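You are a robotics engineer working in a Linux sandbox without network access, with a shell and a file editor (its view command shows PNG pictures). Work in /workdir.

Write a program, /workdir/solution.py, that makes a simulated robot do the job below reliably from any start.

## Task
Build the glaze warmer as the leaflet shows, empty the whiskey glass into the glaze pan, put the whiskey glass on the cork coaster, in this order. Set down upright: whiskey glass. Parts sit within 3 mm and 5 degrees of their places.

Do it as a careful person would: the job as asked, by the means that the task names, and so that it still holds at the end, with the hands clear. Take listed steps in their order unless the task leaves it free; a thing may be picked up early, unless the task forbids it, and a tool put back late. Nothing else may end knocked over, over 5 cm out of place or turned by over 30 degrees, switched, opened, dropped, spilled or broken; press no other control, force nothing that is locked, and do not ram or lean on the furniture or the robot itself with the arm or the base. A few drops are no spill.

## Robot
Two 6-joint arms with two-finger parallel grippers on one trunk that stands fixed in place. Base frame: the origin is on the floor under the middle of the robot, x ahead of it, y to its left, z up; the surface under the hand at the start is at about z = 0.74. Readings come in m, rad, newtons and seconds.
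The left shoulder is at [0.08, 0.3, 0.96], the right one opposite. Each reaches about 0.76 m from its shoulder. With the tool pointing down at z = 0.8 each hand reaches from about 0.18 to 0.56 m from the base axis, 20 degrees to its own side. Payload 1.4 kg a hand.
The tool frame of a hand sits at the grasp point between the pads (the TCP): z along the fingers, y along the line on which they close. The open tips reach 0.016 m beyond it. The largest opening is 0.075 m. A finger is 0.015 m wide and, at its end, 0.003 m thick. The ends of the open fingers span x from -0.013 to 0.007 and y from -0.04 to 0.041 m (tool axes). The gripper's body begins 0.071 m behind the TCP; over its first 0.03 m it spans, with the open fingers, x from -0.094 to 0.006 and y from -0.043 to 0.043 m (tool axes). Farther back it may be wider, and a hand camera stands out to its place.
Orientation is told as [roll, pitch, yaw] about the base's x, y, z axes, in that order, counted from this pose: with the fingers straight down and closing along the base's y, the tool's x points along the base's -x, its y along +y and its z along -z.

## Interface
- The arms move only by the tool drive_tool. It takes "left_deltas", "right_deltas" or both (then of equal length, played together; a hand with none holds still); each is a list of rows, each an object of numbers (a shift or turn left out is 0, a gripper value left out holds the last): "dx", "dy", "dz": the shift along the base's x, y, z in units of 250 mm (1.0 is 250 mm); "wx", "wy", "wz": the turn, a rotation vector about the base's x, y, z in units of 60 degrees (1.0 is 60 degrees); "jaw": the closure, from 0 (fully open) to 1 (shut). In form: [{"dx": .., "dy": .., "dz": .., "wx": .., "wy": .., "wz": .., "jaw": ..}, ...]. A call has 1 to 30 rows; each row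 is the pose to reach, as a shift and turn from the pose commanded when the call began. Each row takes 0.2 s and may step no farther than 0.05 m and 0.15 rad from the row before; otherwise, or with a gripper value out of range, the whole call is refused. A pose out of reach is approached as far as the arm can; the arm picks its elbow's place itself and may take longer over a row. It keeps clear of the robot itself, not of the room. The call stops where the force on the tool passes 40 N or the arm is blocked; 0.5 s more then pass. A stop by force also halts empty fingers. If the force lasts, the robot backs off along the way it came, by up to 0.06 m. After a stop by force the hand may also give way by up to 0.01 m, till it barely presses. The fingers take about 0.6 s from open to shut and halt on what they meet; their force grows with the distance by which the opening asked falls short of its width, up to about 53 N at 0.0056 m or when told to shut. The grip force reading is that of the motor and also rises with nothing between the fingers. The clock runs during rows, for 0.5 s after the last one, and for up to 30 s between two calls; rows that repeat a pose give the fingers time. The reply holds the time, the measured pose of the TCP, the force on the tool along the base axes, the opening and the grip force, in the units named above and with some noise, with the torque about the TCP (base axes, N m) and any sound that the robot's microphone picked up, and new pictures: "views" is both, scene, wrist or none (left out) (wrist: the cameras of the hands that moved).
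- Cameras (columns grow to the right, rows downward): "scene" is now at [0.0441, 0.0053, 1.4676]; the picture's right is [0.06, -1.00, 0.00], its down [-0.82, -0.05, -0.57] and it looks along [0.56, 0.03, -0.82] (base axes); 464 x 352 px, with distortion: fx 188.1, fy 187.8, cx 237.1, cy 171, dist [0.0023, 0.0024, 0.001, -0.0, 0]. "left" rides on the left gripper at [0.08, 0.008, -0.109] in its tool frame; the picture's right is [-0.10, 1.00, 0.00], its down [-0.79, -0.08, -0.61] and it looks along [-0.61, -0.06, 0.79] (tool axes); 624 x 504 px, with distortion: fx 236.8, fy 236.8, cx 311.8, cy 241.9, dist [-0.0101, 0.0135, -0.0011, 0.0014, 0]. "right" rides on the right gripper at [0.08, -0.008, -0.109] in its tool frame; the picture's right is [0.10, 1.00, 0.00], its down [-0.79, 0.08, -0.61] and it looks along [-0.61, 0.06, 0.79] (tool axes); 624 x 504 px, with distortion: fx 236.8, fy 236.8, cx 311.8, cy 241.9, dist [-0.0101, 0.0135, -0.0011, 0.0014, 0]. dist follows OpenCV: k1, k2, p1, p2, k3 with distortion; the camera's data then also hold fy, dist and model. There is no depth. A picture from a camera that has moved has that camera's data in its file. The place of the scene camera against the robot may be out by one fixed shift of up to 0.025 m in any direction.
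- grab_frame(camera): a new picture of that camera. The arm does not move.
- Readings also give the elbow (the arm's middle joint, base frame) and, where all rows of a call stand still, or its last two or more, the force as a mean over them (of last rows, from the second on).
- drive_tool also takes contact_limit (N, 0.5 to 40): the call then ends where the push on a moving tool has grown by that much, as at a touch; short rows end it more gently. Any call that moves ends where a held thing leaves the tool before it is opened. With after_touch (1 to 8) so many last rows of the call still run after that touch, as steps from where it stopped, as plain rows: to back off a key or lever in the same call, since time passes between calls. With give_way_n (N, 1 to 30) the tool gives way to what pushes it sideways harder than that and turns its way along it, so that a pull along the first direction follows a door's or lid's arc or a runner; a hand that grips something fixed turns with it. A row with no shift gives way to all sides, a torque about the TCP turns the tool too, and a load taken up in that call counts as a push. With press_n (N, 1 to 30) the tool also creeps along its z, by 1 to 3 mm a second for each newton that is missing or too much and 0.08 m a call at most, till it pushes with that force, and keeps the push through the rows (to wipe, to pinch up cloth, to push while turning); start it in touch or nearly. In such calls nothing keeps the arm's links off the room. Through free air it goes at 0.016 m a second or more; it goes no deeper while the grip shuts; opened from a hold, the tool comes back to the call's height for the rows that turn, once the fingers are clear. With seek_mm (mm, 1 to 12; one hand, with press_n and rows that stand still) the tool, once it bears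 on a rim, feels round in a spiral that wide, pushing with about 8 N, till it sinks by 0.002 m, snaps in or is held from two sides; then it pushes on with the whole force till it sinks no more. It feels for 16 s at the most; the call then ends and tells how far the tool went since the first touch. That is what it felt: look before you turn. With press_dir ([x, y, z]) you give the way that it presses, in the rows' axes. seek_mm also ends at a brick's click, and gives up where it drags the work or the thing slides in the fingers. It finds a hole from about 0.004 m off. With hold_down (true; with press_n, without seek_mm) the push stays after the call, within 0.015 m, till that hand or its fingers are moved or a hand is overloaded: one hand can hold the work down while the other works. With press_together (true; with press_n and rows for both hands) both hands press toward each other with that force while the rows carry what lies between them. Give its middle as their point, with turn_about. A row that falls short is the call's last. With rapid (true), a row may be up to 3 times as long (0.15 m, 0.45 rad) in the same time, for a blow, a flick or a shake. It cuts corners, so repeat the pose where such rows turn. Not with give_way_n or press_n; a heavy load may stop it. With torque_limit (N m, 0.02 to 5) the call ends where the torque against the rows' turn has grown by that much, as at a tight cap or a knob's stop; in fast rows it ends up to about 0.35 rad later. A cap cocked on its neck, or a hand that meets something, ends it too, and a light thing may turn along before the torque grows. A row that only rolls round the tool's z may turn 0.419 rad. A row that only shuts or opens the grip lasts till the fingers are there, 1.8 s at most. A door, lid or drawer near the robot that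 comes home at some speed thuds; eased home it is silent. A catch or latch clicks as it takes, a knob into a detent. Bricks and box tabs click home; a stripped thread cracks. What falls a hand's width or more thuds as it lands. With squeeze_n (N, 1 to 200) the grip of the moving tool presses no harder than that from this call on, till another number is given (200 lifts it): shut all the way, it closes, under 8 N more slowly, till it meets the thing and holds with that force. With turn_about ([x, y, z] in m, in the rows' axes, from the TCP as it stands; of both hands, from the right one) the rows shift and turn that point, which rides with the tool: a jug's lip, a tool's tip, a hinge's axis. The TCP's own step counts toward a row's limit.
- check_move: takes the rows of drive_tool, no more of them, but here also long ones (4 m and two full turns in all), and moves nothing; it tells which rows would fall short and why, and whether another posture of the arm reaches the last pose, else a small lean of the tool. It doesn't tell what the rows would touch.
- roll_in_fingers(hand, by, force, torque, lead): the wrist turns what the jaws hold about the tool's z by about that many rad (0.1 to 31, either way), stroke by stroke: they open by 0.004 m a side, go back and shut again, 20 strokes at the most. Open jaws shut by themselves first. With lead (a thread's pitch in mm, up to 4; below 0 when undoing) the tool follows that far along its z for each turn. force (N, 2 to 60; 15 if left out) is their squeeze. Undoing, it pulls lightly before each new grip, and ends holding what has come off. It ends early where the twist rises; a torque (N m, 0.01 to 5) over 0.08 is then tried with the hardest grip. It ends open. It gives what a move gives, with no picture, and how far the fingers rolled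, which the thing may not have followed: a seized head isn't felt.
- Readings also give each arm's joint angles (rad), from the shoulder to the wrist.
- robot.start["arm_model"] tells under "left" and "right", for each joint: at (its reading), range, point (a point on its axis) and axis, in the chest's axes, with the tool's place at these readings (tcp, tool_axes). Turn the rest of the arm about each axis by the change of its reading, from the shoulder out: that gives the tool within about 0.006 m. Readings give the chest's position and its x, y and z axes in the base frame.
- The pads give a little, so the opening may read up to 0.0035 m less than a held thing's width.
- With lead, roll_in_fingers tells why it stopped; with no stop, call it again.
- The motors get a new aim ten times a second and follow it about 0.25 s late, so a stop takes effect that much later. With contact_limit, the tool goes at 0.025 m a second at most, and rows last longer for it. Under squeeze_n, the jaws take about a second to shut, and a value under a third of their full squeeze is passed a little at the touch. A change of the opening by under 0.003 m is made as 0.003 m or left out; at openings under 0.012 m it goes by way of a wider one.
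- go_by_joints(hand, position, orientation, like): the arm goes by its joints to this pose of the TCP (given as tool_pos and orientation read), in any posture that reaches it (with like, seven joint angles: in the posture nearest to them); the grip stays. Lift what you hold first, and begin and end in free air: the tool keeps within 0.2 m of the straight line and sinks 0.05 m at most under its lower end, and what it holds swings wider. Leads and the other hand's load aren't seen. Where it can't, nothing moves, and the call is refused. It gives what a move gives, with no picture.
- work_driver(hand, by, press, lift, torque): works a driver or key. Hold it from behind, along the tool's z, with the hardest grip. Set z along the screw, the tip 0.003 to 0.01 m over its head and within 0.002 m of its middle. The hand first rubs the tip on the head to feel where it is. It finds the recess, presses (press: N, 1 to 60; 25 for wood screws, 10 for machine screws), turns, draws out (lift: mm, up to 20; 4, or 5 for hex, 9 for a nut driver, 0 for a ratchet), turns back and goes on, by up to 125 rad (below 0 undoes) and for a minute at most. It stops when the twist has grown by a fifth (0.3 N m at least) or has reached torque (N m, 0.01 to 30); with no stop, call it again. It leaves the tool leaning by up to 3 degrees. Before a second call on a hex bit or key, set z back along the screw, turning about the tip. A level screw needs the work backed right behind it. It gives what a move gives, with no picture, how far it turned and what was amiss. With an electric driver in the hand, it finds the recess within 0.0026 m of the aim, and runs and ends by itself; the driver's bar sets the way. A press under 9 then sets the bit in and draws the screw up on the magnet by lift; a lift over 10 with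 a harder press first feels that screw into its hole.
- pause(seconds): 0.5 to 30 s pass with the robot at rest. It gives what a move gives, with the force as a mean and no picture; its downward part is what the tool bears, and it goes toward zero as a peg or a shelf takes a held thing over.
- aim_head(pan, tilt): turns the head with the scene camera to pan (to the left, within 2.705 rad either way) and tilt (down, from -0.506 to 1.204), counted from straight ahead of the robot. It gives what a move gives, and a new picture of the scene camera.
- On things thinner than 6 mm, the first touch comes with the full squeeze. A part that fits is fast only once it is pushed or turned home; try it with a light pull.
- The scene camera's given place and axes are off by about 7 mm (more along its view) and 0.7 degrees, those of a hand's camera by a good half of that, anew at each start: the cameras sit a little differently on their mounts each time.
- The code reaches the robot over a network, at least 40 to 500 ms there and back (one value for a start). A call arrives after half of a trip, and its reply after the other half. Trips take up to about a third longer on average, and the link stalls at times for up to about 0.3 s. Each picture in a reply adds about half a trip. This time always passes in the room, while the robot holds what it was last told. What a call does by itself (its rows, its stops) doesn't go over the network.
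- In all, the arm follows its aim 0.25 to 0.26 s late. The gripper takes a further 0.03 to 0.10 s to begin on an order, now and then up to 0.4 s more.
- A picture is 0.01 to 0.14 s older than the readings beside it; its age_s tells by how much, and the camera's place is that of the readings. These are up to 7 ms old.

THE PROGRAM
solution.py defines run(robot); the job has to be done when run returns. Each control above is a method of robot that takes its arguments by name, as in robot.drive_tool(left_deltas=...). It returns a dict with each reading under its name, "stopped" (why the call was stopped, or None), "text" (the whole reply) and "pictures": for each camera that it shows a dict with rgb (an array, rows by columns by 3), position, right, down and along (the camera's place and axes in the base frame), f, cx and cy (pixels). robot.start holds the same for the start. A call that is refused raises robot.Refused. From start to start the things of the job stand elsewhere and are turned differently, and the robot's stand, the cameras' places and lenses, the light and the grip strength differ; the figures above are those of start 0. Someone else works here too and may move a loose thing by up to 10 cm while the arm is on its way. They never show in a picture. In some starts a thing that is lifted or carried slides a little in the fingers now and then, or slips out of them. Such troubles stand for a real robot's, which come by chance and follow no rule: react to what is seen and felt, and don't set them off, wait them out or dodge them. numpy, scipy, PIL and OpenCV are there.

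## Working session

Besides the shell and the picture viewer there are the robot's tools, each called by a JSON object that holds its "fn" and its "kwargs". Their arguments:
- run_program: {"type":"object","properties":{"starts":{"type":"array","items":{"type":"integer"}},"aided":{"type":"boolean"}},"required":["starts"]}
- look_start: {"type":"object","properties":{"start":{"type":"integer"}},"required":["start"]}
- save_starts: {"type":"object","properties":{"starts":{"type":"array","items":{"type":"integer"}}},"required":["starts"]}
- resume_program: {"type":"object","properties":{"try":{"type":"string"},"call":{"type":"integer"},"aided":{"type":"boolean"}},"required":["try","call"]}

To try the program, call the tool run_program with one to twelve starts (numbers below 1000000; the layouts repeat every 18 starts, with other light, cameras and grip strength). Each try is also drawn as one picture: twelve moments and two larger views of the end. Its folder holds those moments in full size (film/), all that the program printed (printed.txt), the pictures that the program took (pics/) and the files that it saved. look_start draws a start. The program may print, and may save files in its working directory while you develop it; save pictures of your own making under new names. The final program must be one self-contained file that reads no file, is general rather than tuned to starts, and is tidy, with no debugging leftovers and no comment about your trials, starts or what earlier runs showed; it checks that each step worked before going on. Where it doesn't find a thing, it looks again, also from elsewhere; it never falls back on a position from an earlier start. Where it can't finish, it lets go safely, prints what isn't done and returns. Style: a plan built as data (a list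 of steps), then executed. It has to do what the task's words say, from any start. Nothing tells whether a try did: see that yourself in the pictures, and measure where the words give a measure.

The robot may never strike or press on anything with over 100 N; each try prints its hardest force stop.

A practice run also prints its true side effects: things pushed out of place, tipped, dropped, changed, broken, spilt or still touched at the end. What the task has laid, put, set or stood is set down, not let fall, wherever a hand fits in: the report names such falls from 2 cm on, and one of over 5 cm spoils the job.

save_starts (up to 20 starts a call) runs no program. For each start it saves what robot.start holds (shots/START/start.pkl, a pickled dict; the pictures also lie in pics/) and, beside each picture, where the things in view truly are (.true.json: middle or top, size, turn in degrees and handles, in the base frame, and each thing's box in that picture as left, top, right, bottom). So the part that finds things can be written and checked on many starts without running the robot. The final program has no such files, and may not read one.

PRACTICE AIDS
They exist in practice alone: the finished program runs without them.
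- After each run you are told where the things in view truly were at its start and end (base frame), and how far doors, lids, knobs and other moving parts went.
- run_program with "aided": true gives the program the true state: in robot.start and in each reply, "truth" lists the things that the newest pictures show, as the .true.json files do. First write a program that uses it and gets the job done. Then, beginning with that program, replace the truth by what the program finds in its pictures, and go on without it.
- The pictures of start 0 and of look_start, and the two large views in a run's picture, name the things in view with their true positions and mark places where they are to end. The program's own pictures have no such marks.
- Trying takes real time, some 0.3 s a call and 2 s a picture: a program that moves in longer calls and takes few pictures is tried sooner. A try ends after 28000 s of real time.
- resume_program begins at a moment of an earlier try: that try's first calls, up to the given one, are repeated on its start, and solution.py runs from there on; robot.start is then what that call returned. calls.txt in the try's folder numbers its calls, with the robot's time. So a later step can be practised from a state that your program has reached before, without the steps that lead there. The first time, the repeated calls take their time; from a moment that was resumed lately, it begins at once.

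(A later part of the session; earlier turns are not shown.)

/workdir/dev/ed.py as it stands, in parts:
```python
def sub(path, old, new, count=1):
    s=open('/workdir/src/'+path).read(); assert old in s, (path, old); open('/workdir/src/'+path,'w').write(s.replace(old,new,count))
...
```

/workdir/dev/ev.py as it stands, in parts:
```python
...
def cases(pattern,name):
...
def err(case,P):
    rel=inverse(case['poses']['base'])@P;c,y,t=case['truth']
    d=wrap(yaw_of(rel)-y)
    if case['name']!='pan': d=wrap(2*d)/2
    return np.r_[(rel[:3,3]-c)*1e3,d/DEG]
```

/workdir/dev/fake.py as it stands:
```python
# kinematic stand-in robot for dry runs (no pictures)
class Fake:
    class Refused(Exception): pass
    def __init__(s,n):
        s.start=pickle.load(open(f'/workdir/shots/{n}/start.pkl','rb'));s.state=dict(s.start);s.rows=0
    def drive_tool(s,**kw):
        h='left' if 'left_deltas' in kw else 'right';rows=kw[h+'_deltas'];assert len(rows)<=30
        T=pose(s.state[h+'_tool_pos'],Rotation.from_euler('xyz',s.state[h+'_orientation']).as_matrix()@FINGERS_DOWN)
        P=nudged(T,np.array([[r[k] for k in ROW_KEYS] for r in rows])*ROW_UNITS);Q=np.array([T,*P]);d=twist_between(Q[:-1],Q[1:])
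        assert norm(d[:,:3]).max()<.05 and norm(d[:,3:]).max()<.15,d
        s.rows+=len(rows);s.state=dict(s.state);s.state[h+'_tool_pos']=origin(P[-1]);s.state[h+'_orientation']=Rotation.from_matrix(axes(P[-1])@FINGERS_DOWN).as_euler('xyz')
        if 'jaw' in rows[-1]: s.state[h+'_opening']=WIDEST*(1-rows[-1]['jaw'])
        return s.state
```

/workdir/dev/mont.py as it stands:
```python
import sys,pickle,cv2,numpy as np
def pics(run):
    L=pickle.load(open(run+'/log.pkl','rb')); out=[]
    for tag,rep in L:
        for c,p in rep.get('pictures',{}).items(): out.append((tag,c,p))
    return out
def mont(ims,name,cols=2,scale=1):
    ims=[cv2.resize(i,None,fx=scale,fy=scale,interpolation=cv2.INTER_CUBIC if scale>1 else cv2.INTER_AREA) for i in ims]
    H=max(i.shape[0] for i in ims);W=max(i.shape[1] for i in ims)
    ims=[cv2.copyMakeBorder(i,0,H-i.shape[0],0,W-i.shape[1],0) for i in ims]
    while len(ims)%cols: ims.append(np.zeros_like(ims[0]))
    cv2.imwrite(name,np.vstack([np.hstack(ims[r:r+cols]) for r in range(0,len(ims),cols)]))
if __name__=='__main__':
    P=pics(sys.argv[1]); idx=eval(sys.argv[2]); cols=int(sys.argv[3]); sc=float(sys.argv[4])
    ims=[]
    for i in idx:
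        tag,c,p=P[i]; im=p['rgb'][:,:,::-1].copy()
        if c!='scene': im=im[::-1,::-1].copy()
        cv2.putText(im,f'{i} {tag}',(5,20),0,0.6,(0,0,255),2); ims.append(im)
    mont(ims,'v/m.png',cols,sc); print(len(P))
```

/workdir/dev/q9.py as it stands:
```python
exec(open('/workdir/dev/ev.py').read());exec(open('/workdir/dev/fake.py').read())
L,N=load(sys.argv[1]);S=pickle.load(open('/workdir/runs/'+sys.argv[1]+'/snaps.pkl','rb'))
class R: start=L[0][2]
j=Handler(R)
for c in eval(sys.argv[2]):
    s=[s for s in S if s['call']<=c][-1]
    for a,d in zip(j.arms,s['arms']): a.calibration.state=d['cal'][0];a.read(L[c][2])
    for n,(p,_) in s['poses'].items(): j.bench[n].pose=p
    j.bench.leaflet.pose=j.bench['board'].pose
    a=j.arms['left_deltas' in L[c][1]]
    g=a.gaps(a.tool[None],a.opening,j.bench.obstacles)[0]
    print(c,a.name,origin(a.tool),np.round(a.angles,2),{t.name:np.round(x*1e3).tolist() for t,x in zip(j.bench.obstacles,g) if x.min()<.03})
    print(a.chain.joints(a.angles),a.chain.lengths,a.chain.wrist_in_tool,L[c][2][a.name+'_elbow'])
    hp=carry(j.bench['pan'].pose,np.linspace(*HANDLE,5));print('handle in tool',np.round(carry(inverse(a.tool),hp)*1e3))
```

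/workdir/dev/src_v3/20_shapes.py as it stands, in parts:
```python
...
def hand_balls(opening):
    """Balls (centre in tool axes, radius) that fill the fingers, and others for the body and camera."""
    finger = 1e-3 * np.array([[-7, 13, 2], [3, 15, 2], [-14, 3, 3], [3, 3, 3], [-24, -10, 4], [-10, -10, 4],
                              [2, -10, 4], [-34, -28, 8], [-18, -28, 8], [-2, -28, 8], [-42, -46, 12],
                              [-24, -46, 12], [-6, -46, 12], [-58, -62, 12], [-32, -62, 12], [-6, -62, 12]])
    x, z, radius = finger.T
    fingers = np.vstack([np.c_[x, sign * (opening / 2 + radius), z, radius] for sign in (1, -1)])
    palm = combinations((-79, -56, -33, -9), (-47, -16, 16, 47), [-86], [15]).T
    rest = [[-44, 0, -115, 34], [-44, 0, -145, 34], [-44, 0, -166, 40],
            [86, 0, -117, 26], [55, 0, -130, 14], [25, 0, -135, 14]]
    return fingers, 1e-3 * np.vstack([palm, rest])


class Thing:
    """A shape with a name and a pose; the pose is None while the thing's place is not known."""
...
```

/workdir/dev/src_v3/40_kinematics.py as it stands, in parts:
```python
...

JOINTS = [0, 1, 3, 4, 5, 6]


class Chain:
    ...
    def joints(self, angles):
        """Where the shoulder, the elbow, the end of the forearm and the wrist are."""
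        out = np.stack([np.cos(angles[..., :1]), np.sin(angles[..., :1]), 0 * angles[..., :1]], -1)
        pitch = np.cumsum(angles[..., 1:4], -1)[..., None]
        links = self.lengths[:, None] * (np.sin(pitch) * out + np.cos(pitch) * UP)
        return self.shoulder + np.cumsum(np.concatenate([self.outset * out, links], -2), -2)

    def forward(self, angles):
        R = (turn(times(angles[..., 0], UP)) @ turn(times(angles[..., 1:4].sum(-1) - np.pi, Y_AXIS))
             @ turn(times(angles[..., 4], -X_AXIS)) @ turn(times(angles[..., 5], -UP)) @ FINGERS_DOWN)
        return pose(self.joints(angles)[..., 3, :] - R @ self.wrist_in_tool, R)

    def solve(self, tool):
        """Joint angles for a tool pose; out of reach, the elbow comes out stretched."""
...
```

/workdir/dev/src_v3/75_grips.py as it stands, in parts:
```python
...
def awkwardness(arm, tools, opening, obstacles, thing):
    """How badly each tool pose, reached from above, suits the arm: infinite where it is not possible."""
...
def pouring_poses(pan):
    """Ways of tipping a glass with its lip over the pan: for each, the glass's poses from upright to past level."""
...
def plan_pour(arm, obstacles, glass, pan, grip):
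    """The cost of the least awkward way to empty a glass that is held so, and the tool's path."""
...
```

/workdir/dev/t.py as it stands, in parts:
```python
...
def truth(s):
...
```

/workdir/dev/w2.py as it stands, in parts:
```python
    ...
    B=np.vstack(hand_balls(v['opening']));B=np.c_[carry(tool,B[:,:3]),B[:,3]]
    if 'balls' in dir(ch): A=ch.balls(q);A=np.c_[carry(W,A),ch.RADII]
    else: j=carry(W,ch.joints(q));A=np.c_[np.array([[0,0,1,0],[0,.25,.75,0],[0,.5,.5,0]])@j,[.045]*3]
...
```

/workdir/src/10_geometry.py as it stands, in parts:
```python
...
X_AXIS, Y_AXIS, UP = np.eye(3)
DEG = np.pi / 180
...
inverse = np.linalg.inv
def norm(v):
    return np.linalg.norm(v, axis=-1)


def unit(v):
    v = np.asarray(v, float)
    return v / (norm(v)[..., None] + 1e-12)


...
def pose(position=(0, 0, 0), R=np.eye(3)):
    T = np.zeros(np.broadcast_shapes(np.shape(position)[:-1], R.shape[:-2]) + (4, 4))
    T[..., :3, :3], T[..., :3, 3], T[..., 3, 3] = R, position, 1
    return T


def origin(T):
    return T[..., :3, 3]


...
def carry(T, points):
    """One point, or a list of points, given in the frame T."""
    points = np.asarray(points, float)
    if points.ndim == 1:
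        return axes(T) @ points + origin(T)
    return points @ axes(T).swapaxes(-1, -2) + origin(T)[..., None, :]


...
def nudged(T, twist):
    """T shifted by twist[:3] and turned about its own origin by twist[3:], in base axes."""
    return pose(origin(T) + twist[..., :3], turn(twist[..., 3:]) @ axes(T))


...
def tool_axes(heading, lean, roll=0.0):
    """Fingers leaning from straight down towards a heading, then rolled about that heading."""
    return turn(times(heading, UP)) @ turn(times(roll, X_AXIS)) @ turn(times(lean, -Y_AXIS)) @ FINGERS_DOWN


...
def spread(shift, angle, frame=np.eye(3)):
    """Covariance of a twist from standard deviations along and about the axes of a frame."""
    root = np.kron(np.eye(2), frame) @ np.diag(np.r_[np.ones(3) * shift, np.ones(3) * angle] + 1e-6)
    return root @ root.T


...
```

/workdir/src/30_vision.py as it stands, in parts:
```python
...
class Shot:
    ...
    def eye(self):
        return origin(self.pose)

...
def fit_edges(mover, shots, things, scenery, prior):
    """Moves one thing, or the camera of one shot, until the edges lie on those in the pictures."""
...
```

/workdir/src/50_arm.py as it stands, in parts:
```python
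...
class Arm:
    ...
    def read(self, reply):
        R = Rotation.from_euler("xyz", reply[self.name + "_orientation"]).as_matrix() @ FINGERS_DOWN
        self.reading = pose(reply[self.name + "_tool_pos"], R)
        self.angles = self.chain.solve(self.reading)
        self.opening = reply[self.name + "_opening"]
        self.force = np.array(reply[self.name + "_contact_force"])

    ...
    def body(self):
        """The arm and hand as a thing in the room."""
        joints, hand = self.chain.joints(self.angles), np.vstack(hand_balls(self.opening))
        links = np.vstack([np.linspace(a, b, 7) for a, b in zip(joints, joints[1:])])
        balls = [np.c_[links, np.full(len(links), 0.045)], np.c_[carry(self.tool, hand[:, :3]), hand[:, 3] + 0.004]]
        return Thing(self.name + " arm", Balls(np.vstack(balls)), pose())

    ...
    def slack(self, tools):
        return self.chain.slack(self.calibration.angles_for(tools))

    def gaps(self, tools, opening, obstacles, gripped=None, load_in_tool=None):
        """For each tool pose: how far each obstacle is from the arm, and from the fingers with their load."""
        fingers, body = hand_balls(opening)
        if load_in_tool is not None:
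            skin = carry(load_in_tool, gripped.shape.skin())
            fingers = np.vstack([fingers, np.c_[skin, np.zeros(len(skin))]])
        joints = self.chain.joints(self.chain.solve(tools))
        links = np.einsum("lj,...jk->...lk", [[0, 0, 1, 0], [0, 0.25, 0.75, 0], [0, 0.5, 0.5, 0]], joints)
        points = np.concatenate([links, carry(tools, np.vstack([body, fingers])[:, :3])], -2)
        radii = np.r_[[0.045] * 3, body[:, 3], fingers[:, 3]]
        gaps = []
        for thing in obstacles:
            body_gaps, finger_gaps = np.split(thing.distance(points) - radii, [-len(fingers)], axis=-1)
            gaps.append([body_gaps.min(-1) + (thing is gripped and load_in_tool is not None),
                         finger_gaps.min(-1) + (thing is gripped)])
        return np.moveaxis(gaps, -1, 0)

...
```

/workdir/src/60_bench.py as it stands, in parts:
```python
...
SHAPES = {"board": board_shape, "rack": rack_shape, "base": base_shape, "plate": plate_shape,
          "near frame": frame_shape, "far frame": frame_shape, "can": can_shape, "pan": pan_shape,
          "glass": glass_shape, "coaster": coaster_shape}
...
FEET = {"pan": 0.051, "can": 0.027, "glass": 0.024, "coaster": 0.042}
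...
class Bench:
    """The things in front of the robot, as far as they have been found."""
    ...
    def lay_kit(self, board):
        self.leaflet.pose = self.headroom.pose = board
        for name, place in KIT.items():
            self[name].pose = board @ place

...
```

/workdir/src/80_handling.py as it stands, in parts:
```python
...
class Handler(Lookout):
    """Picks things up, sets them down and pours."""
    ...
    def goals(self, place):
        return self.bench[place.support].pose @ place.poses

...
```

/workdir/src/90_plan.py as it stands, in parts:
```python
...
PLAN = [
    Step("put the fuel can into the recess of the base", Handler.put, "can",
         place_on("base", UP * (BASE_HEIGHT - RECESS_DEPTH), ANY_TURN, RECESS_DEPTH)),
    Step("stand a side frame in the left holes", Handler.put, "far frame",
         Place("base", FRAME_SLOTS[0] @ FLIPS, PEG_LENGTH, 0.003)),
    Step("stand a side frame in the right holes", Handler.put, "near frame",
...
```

View /workdir/v/m.png

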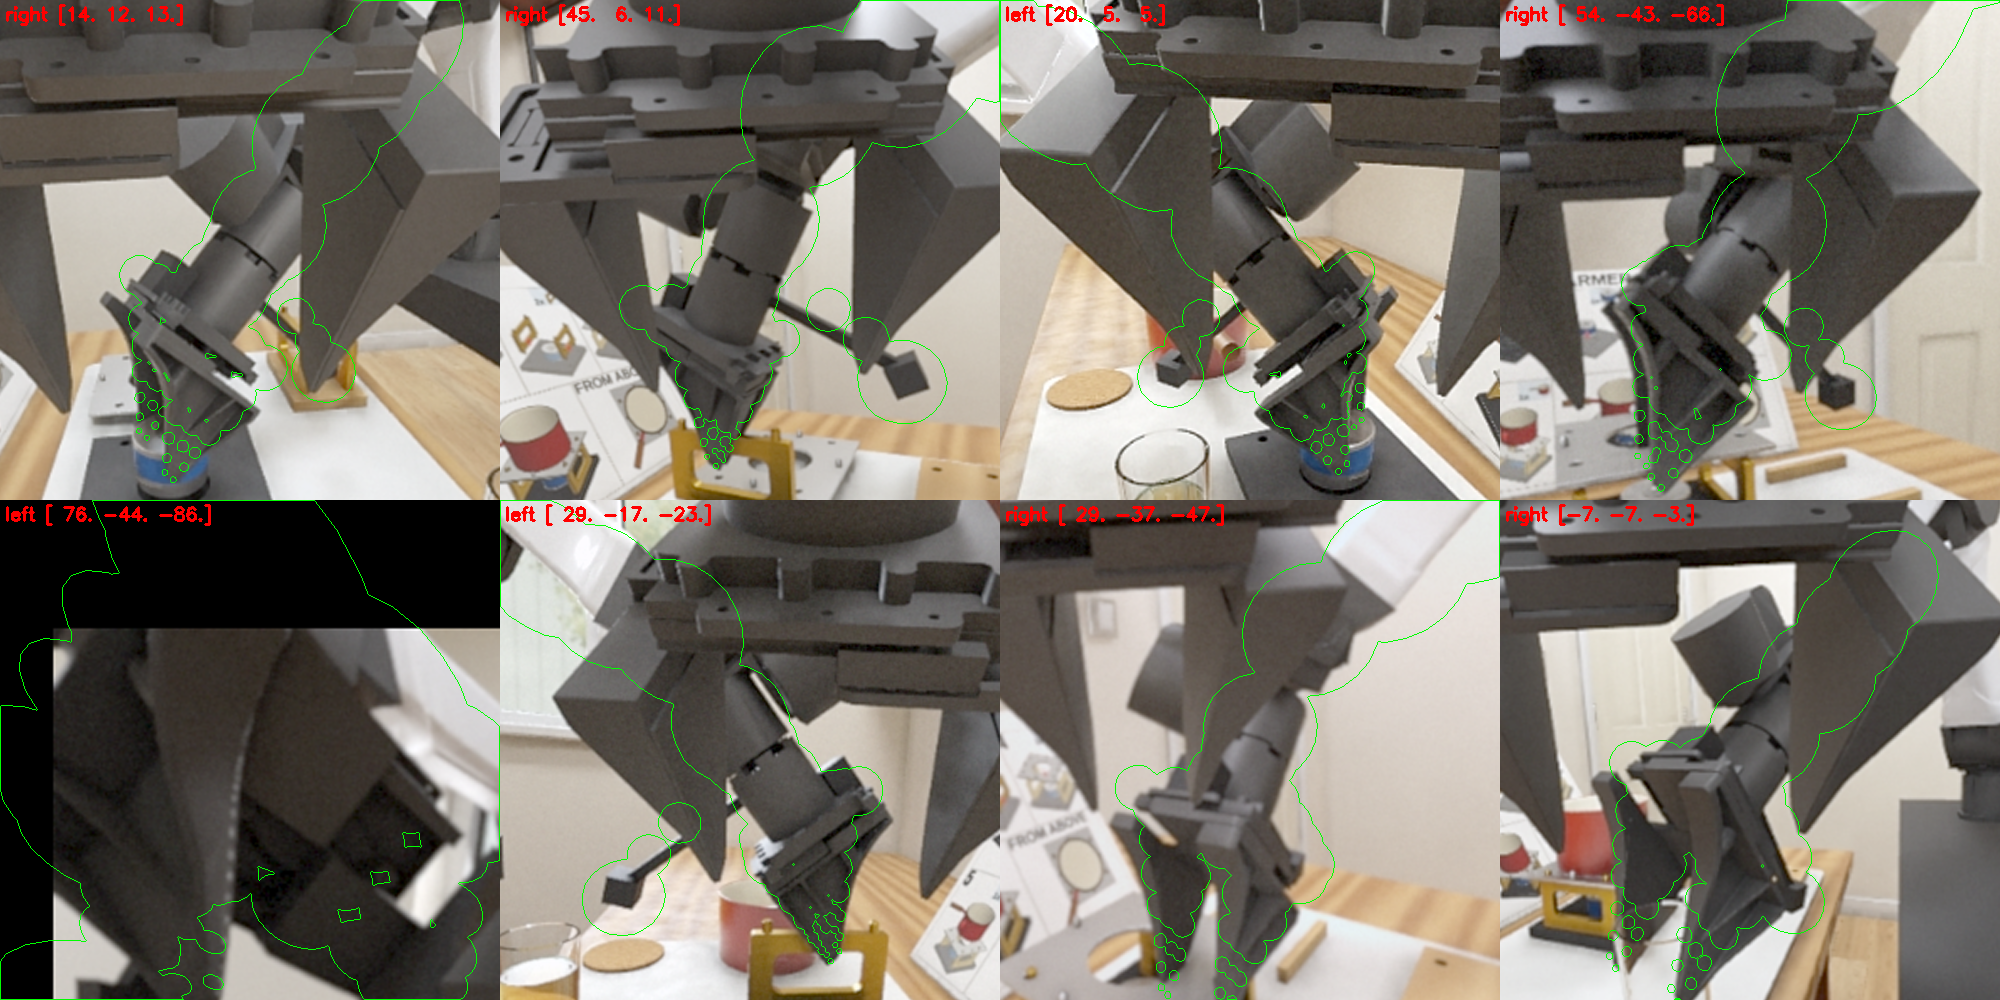

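```bash
cd /workdir; export OMP_NUM_THREADS=1 OPENBLAS_NUM_THREADS=1; cp -r src dev/src_v4; cat dev/ed.py; python3 - <<'E'
exec(open('/workdir/dev/ed.py').read())
sub('40_kinematics.py','''    def forward(self, angles):''','''    def balls(self, angles):
        """Centres of balls, ARM_RADII wide, that fill the forearm and the swing motor beside the wrist."""
        _, elbow, end, wrist = np.moveaxis(self.joints(angles), -2, 0)
        across = np.stack([-np.sin(angles[..., 0]), np.cos(angles[..., 0]), 0 * angles[..., 0]], -1)
        ahead = np.cross(unit(wrist - end), across)
        forearm = [end + share * (elbow - end) for share in (0, 0.25, 0.5)]
        return np.stack(forearm + [(end + wrist) / 2 + 0.035 * ahead, wrist + 0.05 * ahead, wrist + 0.07 * ahead], -2)

    def forward(self, angles):''')
sub('40_kinematics.py','''JOINTS = [0, 1, 3, 4, 5, 6]
''','''JOINTS = [0, 1, 3, 4, 5, 6]
ARM_RADII = np.array([0.045, 0.045, 0.045, 0.036, 0.036, 0.036])
''')
sub('50_arm.py','''        joints = self.chain.joints(self.chain.solve(tools))
        links = np.einsum("lj,...jk->...lk", [[0, 0, 1, 0], [0, 0.25, 0.75, 0], [0, 0.5, 0.5, 0]], joints)
        points = np.concatenate([links, carry(tools, np.vstack([body, fingers])[:, :3])], -2)
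        radii = np.r_[[0.045] * 3, body[:, 3], fingers[:, 3]]
''','''        links = self.chain.balls(self.chain.solve(tools))
        points = np.concatenate([links, carry(tools, np.vstack([body, fingers])[:, :3])], -2)
        radii = np.r_[ARM_RADII, body[:, 3], fingers[:, 3]]
''')
sub('50_arm.py','''        balls = [np.c_[links, np.full(len(links), 0.045)], np.c_[carry(self.tool, hand[:, :3]), hand[:, 3] + 0.004]]
''','''        balls = [np.c_[links, np.full(len(links), 0.045)], np.c_[self.chain.balls(self.angles), ARM_RADII],
                 np.c_[carry(self.tool, hand[:, :3]), hand[:, 3] + 0.004]]
''')
sub('20_shapes.py','''[-24, -46, 12], [-6, -46, 12], [-58, -62, 12], [-32, -62, 12], [-6, -62, 12]])''','''[-24, -46, 12], [-6, -46, 12], [-78, -64, 12], [-56, -62, 12], [-32, -62, 12],
                              [-6, -62, 12]])''')
E
sed -i 's/ch.RADII/ARM_RADII/' dev/w2.py; python3 dev/w2.py "[0,2,10,12,25,30,35,38]"; python3 dev/q9.py 017_start12 "[194,195,196,197,200]" | grep "^[0-9]"
```

```text
def sub(path, old, new, count=1):
    s=open('/workdir/src/'+path).read(); assert old in s, (path, old); open('/workdir/src/'+path,'w').write(s.replace(old,new,count))
def between(path, a, b, new):
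    s=open('/workdir/src/'+path).read(); i=s.index(a); j=s.index(b,i) if b else len(s); open('/workdir/src/'+path,'w').write(s[:i]+new+s[j:])
194 right [0.2164 0.0077 0.8704] [ 0.71  0.36  1.8   0.98 -1.06 -1.54] {'pan': [19.0, 40.0], 'glass': [84.0, 29.0], 'trunk': [61.0, 5.0]}
195 right [0.2244 0.0148 0.8145] [ 0.71  0.51  1.86  0.72 -1.06 -1.53] {'board': [21.0, 52.0], 'pan': [-15.0, 53.0], 'glass': [38.0, 1.0], 'trunk': [41.0, 13.0]}
196 right [0.222  0.0134 0.8134] [ 0.71  0.51  1.87  0.72 -1.06 -1.53] {'board': [19.0, 51.0], 'pan': [-16.0, 55.0], 'glass': [38.0, 3.0], 'trunk': [39.0, 10.0]}
197 right [0.218  0.0078 0.8067] [ 0.71  0.53  1.87  0.74 -1.06 -1.54] {'board': [13.0, 43.0], 'pan': [-25.0, 57.0], 'glass': [36.0, 10.0], 'table': [25.0, 55.0], 'trunk': [36.0, 6.0]}
200 right [0.2131 0.0004 0.8646] [ 0.7   0.38  1.81  1.   -1.06 -1.54] {'pan': [19.0, 43.0], 'glass': [80.0, 19.0], 'trunk': [57.0, 11.0]}
```

View /workdir/v/m.png

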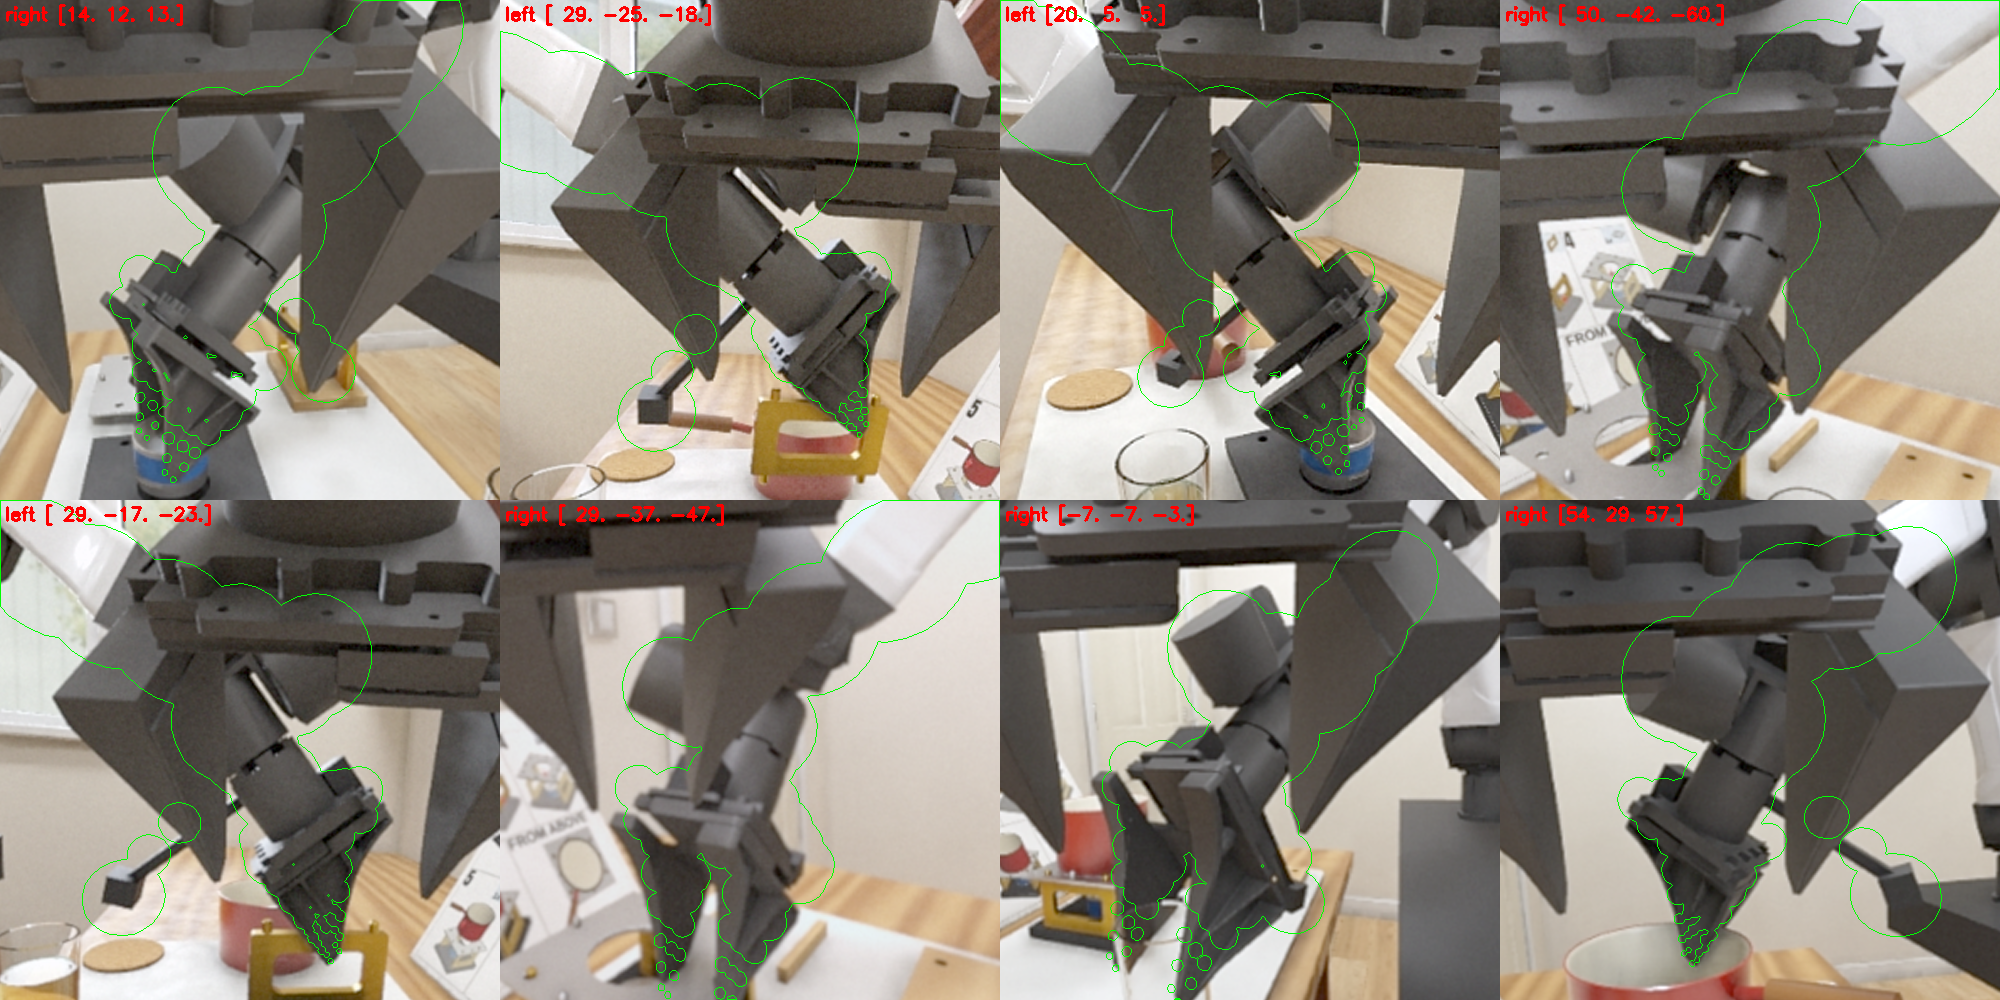

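```bash
cd /workdir; export OMP_NUM_THREADS=1 OPENBLAS_NUM_THREADS=1; python3 - <<'E'
exec(open('/workdir/dev/ed.py').read())
sub('20_shapes.py','[-78, -64, 12]','[-82, -64, 12]')
E
(python3 dev/p1.py "range(18)" > /tmp/p1.txt 2>&1 &) ; cat > dev/q10.py <<'E'
exec(open('/workdir/dev/ev.py').read())
def fuse(t,shots,sc,prior,C):
    start=t.pose;A=np.linalg.inv(prior);b=np.zeros(6)
    for sh in shots:
        t.pose=start;wide=spread(.003,1.5*DEG);f=fit_edges(t,[sh],[t],sc,wide)
        I=np.linalg.inv(f.covariance);J=I-np.linalg.inv(wide);h=I@f.twist
        G=np.linalg.inv(np.eye(6)+J@C(sh,t));A=A+G@J;b=b+G@h
    return nudged(start,np.linalg.solve(A,b))
def Cf(iso,along,up,rot):
    def C(sh,t):
        v=t.position-sh.eye;c=spread(iso*1e-3,rot*DEG);h=v*[1,1,0]
        c[:3,:3]+=np.outer(v,v)*along**2+np.outer(UP,UP)*(up*norm(v))**2;return c
    return C
for name in sys.argv[1:]:
    cs=[c for c in cases('01[5-7]*',name) if c['opening']<.05 or name=='can'];R=defaultdict(list)
    cs=cs[::max(1,len(cs)//60)]
    for c in cs:
        sc={k:Thing(k,SHAPES[k](),v) for k,v in c['poses'].items() if v is not None and k in SHAPES};t=sc[c['name']];P=t.pose;S=list(sc.values())
        R['logged'].append(err(c,P))
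        for key in ((0,0,0,0),(.5,0,0,.15),(.5,.004,0,.15),(.3,.004,.002,.1),(.3,.008,.003,.3),(1,.0,0,.3)):
            t.pose=P;R[key].append(err(c,fuse(t,c['shots'],S,spread(.003,1.5*DEG),Cf(*key))))
    print(name,len(cs))
    for k,v in R.items(): v=np.array(v);print('   ',k,'mean',np.round(v.mean(0),2),'rms',np.round(np.sqrt((v**2).mean(0)),2),'max',np.round(abs(v).max(0),1))
E
python3 dev/q10.py pan frame plate; cat /tmp/p1.txt
```

```text
pan 62
    logged mean [ 0.36  0.54 -0.02 -0.05] rms [1.72 1.56 1.22 1.1 ] max [6.1 5.3 4.1 4.3]
    (0, 0, 0, 0) mean [ 0.41  0.61 -0.05  0.01] rms [1.79 1.54 1.27 0.66] max [7.4 5.2 4.9 1.7]
    (0.5, 0, 0, 0.15) mean [ 0.32  0.54 -0.07 -0.03] rms [1.64 1.53 1.23 0.69] max [6.8 5.2 4.3 1.7]
    (0.5, 0.004, 0, 0.15) mean [ 0.32  0.55 -0.04 -0.01] rms [1.65 1.52 1.24 0.68] max [7.  5.2 4.5 1.7]
    (0.3, 0.004, 0.002, 0.1) mean [ 0.31  0.6   0.02 -0.02] rms [1.68 1.57 1.24 0.67] max [7.2 5.4 4.5 1.7]
    (0.3, 0.008, 0.003, 0.3) mean [ 0.34  0.6   0.02 -0.02] rms [1.66 1.58 1.24 0.68] max [7.2 5.6 4.5 1.6]
    (1, 0.0, 0, 0.3) mean [ 0.32  0.46 -0.07 -0.03] rms [1.59 1.5  1.2  0.69] max [6.5 5.2 3.9 1.7]
frame 59
    logged mean [-0.21 -0.29  0.63 -0.36] rms [0.98 0.69 0.8  0.72] max [2.5 2.9 1.9 3.1]
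    (0, 0, 0, 0) mean [-0.25 -0.38  0.57 -0.45] rms [1.01 0.9  0.81 0.92] max [2.6 3.6 2.  3.6]
    (0.5, 0, 0, 0.15) mean [-0.29 -0.37  0.58 -0.45] rms [0.98 0.83 0.76 0.91] max [2.5 3.3 2.  3.5]
    (0.5, 0.004, 0, 0.15) mean [-0.29 -0.36  0.58 -0.44] rms [0.99 0.84 0.78 0.91] max [2.6 3.3 2.  3.6]
    (0.3, 0.004, 0.002, 0.1) mean [-0.27 -0.37  0.57 -0.44] rms [1.   0.88 0.8  0.92] max [2.6 3.5 2.  3.6]
    (0.3, 0.008, 0.003, 0.3) mean [-0.27 -0.37  0.57 -0.43] rms [1.02 0.9  0.82 0.9 ] max [2.7 3.5 2.  3.4]
    (1, 0.0, 0, 0.3) mean [-0.34 -0.36  0.57 -0.43] rms [0.98 0.75 0.74 0.89] max [2.6 2.9 2.  3.4]
plate 43
    logged mean [-0.49  0.3  -0.05  0.05] rms [0.69 1.13 0.52 0.3 ] max [1.8 5.3 1.8 0.7]
    (0, 0, 0, 0) mean [-0.38  0.3  -0.05  0.11] rms [0.54 1.04 0.52 0.32] max [1.1 5.1 1.8 0.8]
    (0.5, 0, 0, 0.15) mean [-0.27  0.16 -0.11  0.05] rms [0.45 0.96 0.45 0.29] max [0.9 5.2 1.2 0.7]
    (0.5, 0.004, 0, 0.15) mean [-0.27  0.13 -0.12  0.04] rms [0.46 0.96 0.45 0.29] max [1.  5.2 1.2 0.7]
    (0.3, 0.004, 0.002, 0.1) mean [-0.26  0.1  -0.08  0.05] rms [0.45 0.96 0.48 0.29] max [1.  5.3 1.4 0.7]
    (0.3, 0.008, 0.003, 0.3) mean [-0.25  0.04 -0.07  0.04] rms [0.45 0.96 0.48 0.29] max [1.1 5.4 1.4 0.6]
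    (1, 0.0, 0, 0.3) mean [-0.26  0.13 -0.12  0.03] rms [0.44 0.96 0.45 0.29] max [0.9 5.2 1.1 0.6]
0 can r 0.9 h20/l45>h20 | far f l 0.2 h-90/l35>h-0 | near  r 0.2 h90/l30>h-0 | plate r 0.8 h90/l45>h90 | pan l 0.1 h-45/l30>h5 | glass r 1.9 h60/l65>h60 1.9
1 can r 0.9 h-0/l45>h-0 | far f r 0.2 h-90/l40>h-0 | near  r 0.2 h-90/l30>h-0 | plate r 1.1 h-0/l35>h-0 | pan r 0.2 h-0/l50>h-45 | glass r 2.2 h-0/l65>h-0 1.9
2 can r 0.9 h-0/l45>h-0 | far f r 1.0 h90/l50>h-0 | near  r 0.2 h90/l35>h-0 | plate r 1.1 h-0/l35>h-0 | pan r 0.7 h60/l55>h15 | glass r 2.8 h-0/l65>h-0 1.8
3 can l 0.9 h-50/l45>h-40 | far f r 0.2 h90/l45>h-0 | near  r 0.2 h90/l30>h-0 | plate r 0.8 h90/l45>h90 | pan l 0.5 h41/l50>h-95 | glass r 2.3 h-0/l65>h-0 2.1
4 can r 0.9 h60/l45>h50 | far f r 0.2 h90/l30>h-0 | near  r 0.2 h90/l30>h-0 | plate r 0.8 h90/l45>h90 | pan r 0.1 h-0/l40>h-45 | glass r 2.4 h70/l65>h70 1.8
5 can r 1.0 h100/l40>h70 | far f r 0.3 h90/l45>h-0 | near  r 0.2 h90/l30>h-0 | plate r 0.8 h90/l45>h90 | pan l 0.2 h-0/l45>h-45 | glass r 2.3 h40/l65>h40 1.9
6 can r 0.9 h60/l45>h50 | far f r 0.2 h90/l35>h-0 | near  r 0.2 h90/l30>h-0 | plate r 0.8 h90/l45>h90 | pan l 0.1 h-30/l35>h5 | glass l 1.9 h-10/l65>h-60 2.2
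7 can r 0.9 h-0/l45>h-0 | far f r 0.5 h90/l30>h-0 | near  r 0.2 h90/l30>h-0 | plate r 0.8 h90/l45>h90 | pan l 0.2 h-89/l50>h-45 | glass r 2.2 h-0/l65>h-0 2.0
8 can l 0.9 h-70/l45>h-50 | far f r 0.2 h90/l30>h-0 | near  r 0.2 h90/l30>h-0 | plate r 0.8 h90/l45>h90 | pan r 0.1 h10/l40>h-35 | glass r 3.8 h50/l65>h60 2.0
9 can r 1.1 h40/l35>h40 | far f r 0.2 h-90/l40>h-0 | near  r 0.2 h-90/l30>h-0 | plate r 1.1 h-0/l35>h-0 | DETOUR [0.523 0.085] pan l 0.1 h-19/l30>h30 | pan r 0.2 h30/l45>h75 | glass r 2.2 h-0/l65>h-0 4.6
10 can l 0.9 h-30/l45>h-40 | far f l 1.7 h-90/l55>h-0 | near  r 0.2 h90/l45>h-0 | plate r 1.8 h-0/l40>h-0 | pan l 0.2 h50/l45>h5 | NONE glass 44.5
11 can l 0.9 h-60/l45>h-50 | far f r 0.2 h90/l30>h-0 | near  r 0.2 h90/l30>h-0 | plate r 0.8 h90/l45>h90 | pan l 0.2 h0/l45>h-45 | glass r 2.4 h40/l65>h70 1.7
12 can l 1.2 h-150/l45>h-50 | far f r 0.2 h-90/l30>h-0 | near  r 0.2 h-90/l30>h-0 | plate r 1.1 h-0/l35>h-0 | pan r 0.1 h-0/l30>h-45 | glass r 6.9 h110/l65>h90 1.6
13 can l 1.0 h-70/l45>h-50 | far f r 0.2 h90/l30>h-0 | near  r 0.2 h90/l30>h-0 | plate r 0.8 h90/l45>h90 | pan r 0.1 h-0/l40>h-45 | glass r 2.3 h70/l65>h50 1.7
14 can l 0.9 h-50/l45>h-50 | far f l 0.2 h-90/l40>h-0 | near  r 0.2 h90/l35>h-0 | plate r 0.8 h90/l45>h90 | pan l 0.1 h-53/l35>h5 | glass l 2.0 h-60/l65>h-60 1.8
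15 can l 1.0 h-90/l45>h-50 | far f l 0.4 h-90/l55>h-0 | near  r 0.2 h90/l45>h-0 | plate r 1.8 h-0/l40>h-0 | pan l 0.2 h50/l45>h5 | NONE glass 44.8
16 can r 1.0 h50/l40>h50 | far f r 1.5 h90/l45>h-0 | near  r 0.2 h90/l30>h-0 | plate r 0.8 h90/l45>h90 | pan l 0.1 h-75/l45>h-45 | glass r 2.3 h-0/l65>h-0 1.9
17 can l 1.1 h-110/l40>h-50 | far f l 0.2 h-90/l25>h-0 | near  r 0.2 h90/l30>h-0 | plate r 0.8 h90/l45>h90 | pan l 0.1 h-60/l30>h-105 | glass r 6.1 h60/l65>h100 1.4
```

```bash
cd /workdir; export OMP_NUM_THREADS=1 OPENBLAS_NUM_THREADS=1; cat > /tmp/a.py <<'E'
exec(open('/workdir/dev/ev.py').read())
for c in cases('01[5-7]*','pan'):
    if c['opening']<.05:
        e=err(c,c['poses']['pan'])
        if norm(e[:2])>1.8 : print(c['run'],c['call'],c['cam'],'%.3f'%c['opening'],'z %.0f'%((c['truth'][0][2]-.083)*1e3),'tilt',c['truth'][2],np.round(e,1))
E
python3 /tmp/a.py; cat > /tmp/b.py <<'E'
exec(open('/workdir/dev/t.py').read());exec(open('/workdir/dev/fake.py').read())
j=Handler(Fake(0))
for s in (10,15,12,17):
    j.bench=b=Bench();T=truth(s);b.lay_kit(T['board'])
    for n in FEET: b[n].pose=T[n]
    for st in PLAN[:5]: b[st.thing].pose=j.goals(st.place)[0]
    print(s,origin(T['base']),origin(T['glass']),origin(T['coaster']))
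    g=b['glass']
    for arm in j.arms:
      for lean in (40,50,60,65,70,75):
        grip=pose(UP*.056,tool_axes(0,lean*DEG));cost,path=plan_pour(arm,b.obstacles,g,b['pan'],grip)
        paths = pouring_poses(b['pan'].pose) @ grip;sl=arm.slack(paths[:, ::2]).min(1);p=paths[sl.argmax()]
        gp=arm.gaps(p,.054,b.obstacles,g,inverse(grip)).min(0)
        G=pose(UP*.056,tool_axes(np.arange(0,360,10)*DEG,lean*DEG+np.zeros(36)))
        print('  ',arm.name,lean,'%.1f'%cost,'slack %.2f'%sl.max(),{t.name:np.round(x*1e3).tolist() for t,x in zip(b.obstacles,gp) if x.min()<.02},'pick %.1f'%awkwardness(arm,g.pose@G,.075,b.obstacles,g).min(),'put %.1f'%awkwardness(arm,b['coaster'].pose@pose(UP*.006)@G,.075,[o for o in b.obstacles if o is not g],None).min())
E
python3 /tmp/b.py
```

```text
015_start0 187 left 0.004 z 45 tilt 4 [ 0.1  5.2 -4.1  0.1]
015_start10 169 left 0.006 z 43 tilt 3 [-1.   2.1 -1.6  0.6]
015_start10 180 left 0.005 z 0 tilt 4 [3.6 0.  2.6 0.7]
015_start10 186 left 0.005 z 14 tilt 0 [1.8 0.5 0.1 0.7]
015_start10 195 left 0.005 z 16 tilt 0 [1.5 1.6 0.4 1.1]
015_start10 206 left 0.005 z 14 tilt 0 [0.8 1.9 0.3 3.4]
015_start10 216 left 0.005 z 19 tilt 0 [1.3 2.2 0.4 4.3]
015_start9 181 right 0.005 z 47 tilt 1 [-1.8 -0.9 -0.6 -0.2]
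016_start16 184 left 0.005 z 39 tilt 7 [ 4.4  4.5 -0.1  0.6]
016_start3 191 left 0.007 z 16 tilt 1 [ 5.8 -1.2  1.4 -2.5]
016_start7 203 left 0.006 z 37 tilt 4 [-2.3  3.2 -2.7  0.3]
016_start7 218 left 0.029 z -1 tilt 0 [-0.3  2.3  0.5 -0.2]
017_start14 199 left 0.004 z 45 tilt 4 [ 2.1  5.3 -1.4  1. ]
017_start14 203 left 0.004 z 11 tilt 5 [5.1 0.2 3.2 0.5]
017_start17 162 left 0.004 z 45 tilt 2 [ 6.1  2.1 -0.5  0.3]
017_start17 165 left 0.004 z 18 tilt 0 [1.3 1.7 1.  0.8]
017_start17 171 left 0.004 z -1 tilt 0 [1.4 1.7 0.8 0.6]
017_start4 205 right 0.005 z 52 tilt 3 [-0.8 -1.9  2.  -1.3]
017_start8 163 right 0.004 z 50 tilt 3 [-1.3 -2.4  1.8  0.1]
10 [0.602 0.015 0.752] [0.414 0.057 0.752] [0.42  0.247 0.752]
   right 40 inf slack -0.10 {'pan': [-17.0, -33.0]} pick 0.0 put inf
   right 50 inf slack 0.01 {'pan': [-8.0, -23.0]} pick 0.0 put 0.2
   right 60 inf slack 0.23 {'pan': [5.0, -13.0]} pick 0.0 put 0.0
   right 65 inf slack 0.28 {'pan': [11.0, -8.0]} pick 0.6 put 0.1
   right 70 1.4 slack 0.32 {'pan': [16.0, -4.0]} pick 2.7 put 1.5
   right 75 0.4 slack 0.35 {'pan': [22.0, -4.0]} pick inf put inf
   left 40 inf slack -0.10 {'pan': [-17.0, -33.0], 'leaflet': [16.0, 41.0]} pick 0.0 put 0.0
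   left 50 inf slack 0.14 {'pan': [-7.0, -23.0]} pick 0.0 put 0.0
   left 60 inf slack 0.32 {'pan': [5.0, -13.0]} pick 0.0 put 0.0
   left 65 inf slack 0.36 {'pan': [11.0, -8.0]} pick 0.6 put 0.1
   left 70 1.0 slack 0.36 {'pan': [12.0, -2.0]} pick 2.7 put 1.5
   left 75 0.4 slack 0.38 {'pan': [5.0, 5.0]} pick inf put inf
15 [0.602 0.015 0.752] [0.382 0.071 0.752] [0.389 0.217 0.752]
   right 40 inf slack -0.10 {'pan': [-17.0, -33.0]} pick 0.0 put 0.2
   right 50 inf slack 0.01 {'pan': [-8.0, -23.0]} pick 0.0 put 0.0
   right 60 inf slack 0.23 {'pan': [5.0, -13.0]} pick 0.0 put 0.0
   right 65 inf slack 0.28 {'pan': [11.0, -8.0]} pick 0.6 put 0.1
   right 70 1.4 slack 0.32 {'pan': [16.0, -4.0]} pick 2.7 put 1.5
   right 75 0.4 slack 0.35 {'pan': [22.0, -4.0]} pick inf put inf
   left 40 inf slack -0.10 {'pan': [-17.0, -33.0], 'leaflet': [16.0, 41.0]} pick 0.0 put 0.0
   left 50 inf slack 0.14 {'pan': [-7.0, -23.0]} pick 0.0 put 0.0
   left 60 inf slack 0.32 {'pan': [5.0, -13.0]} pick 0.0 put 0.0
   left 65 inf slack 0.36 {'pan': [11.0, -8.0]} pick 0.6 put 0.1
   left 70 1.0 slack 0.36 {'pan': [12.0, -2.0]} pick 2.7 put 1.5
   left 75 0.4 slack 0.38 {'pan': [5.0, 5.0]} pick inf put inf
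12 [ 0.452 -0.135  0.752] [0.227 0.003 0.752] [0.27  0.097 0.752]
   right 40 inf slack 0.11 {'pan': [-10.0, -25.0]} pick 0.6 put 0.0
   right 50 inf slack 0.25 {'pan': [4.0, -14.0]} pick 0.9 put 0.0
   right 60 inf slack 0.41 {'pan': [8.0, -2.0]} pick 1.5 put 0.1
   right 65 1.5 slack 0.47 {'pan': [25.0, -9.0]} pick 3.7 put 1.6
   right 70 0.2 slack 0.52 {'pan': [21.0, 7.0]} pick inf put 5.6
   right 75 0.2 slack 0.57 {'pan': [31.0, 11.0]} pick inf put inf
   left 40 inf slack -0.04 {'pan': [-17.0, -33.0]} pick 0.6 put 0.0
   left 50 inf slack 0.20 {'pan': [-3.0, -20.0]} pick 0.0 put 0.0
   left 60 inf slack 0.34 {'pan': [9.0, -10.0]} pick 1.7 put 0.0
   left 65 1.8 slack 0.37 {'pan': [11.0, -8.0]} pick inf put 0.1
   left 70 0.5 slack 0.44 {'pan': [16.0, -2.0]} pick inf put 1.7
   left 75 0.3 slack 0.44 {'pan': [-7.0, 5.0]} pick inf put inf
17 [0.452 0.015 0.752] [0.289 0.082 0.752] [0.241 0.227 0.752]
   right 40 inf slack 0.11 {'pan': [-11.0, -25.0]} pick 0.0 put 0.0
   right 50 inf slack 0.27 {'pan': [4.0, -14.0]} pick 0.0 put 0.0
   right 60 inf slack 0.39 {'pan': [12.0, -7.0]} pick 0.6 put 0.2
   right 65 1.1 slack 0.48 {'pan': [23.0, 7.0]} pick 3.3 put 1.7
   right 70 0.2 slack 0.50 {'pan': [33.0, -4.0]} pick 7.7 put inf
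   right 75 0.2 slack 0.56 {'pan': [35.0, 10.0]} pick inf put inf
   left 40 inf slack 0.08 {'pan': [-10.0, -28.0], 'leaflet': [10.0, 45.0]} pick 3.5 put 0.1
   left 50 inf slack 0.25 {'pan': [1.0, -17.0]} pick inf put 1.2
   left 60 inf slack 0.40 {'pan': [18.0, -2.0]} pick 5.1 put inf
   left 65 1.0 slack 0.44 {'pan': [25.0, 7.0]} pick inf put inf
   left 70 0.2 slack 0.52 {'pan': [33.0, 11.0]} pick inf put inf
   left 75 0.2 slack 0.55 {'pan': [3.0, 10.0]} pick inf put inf
```

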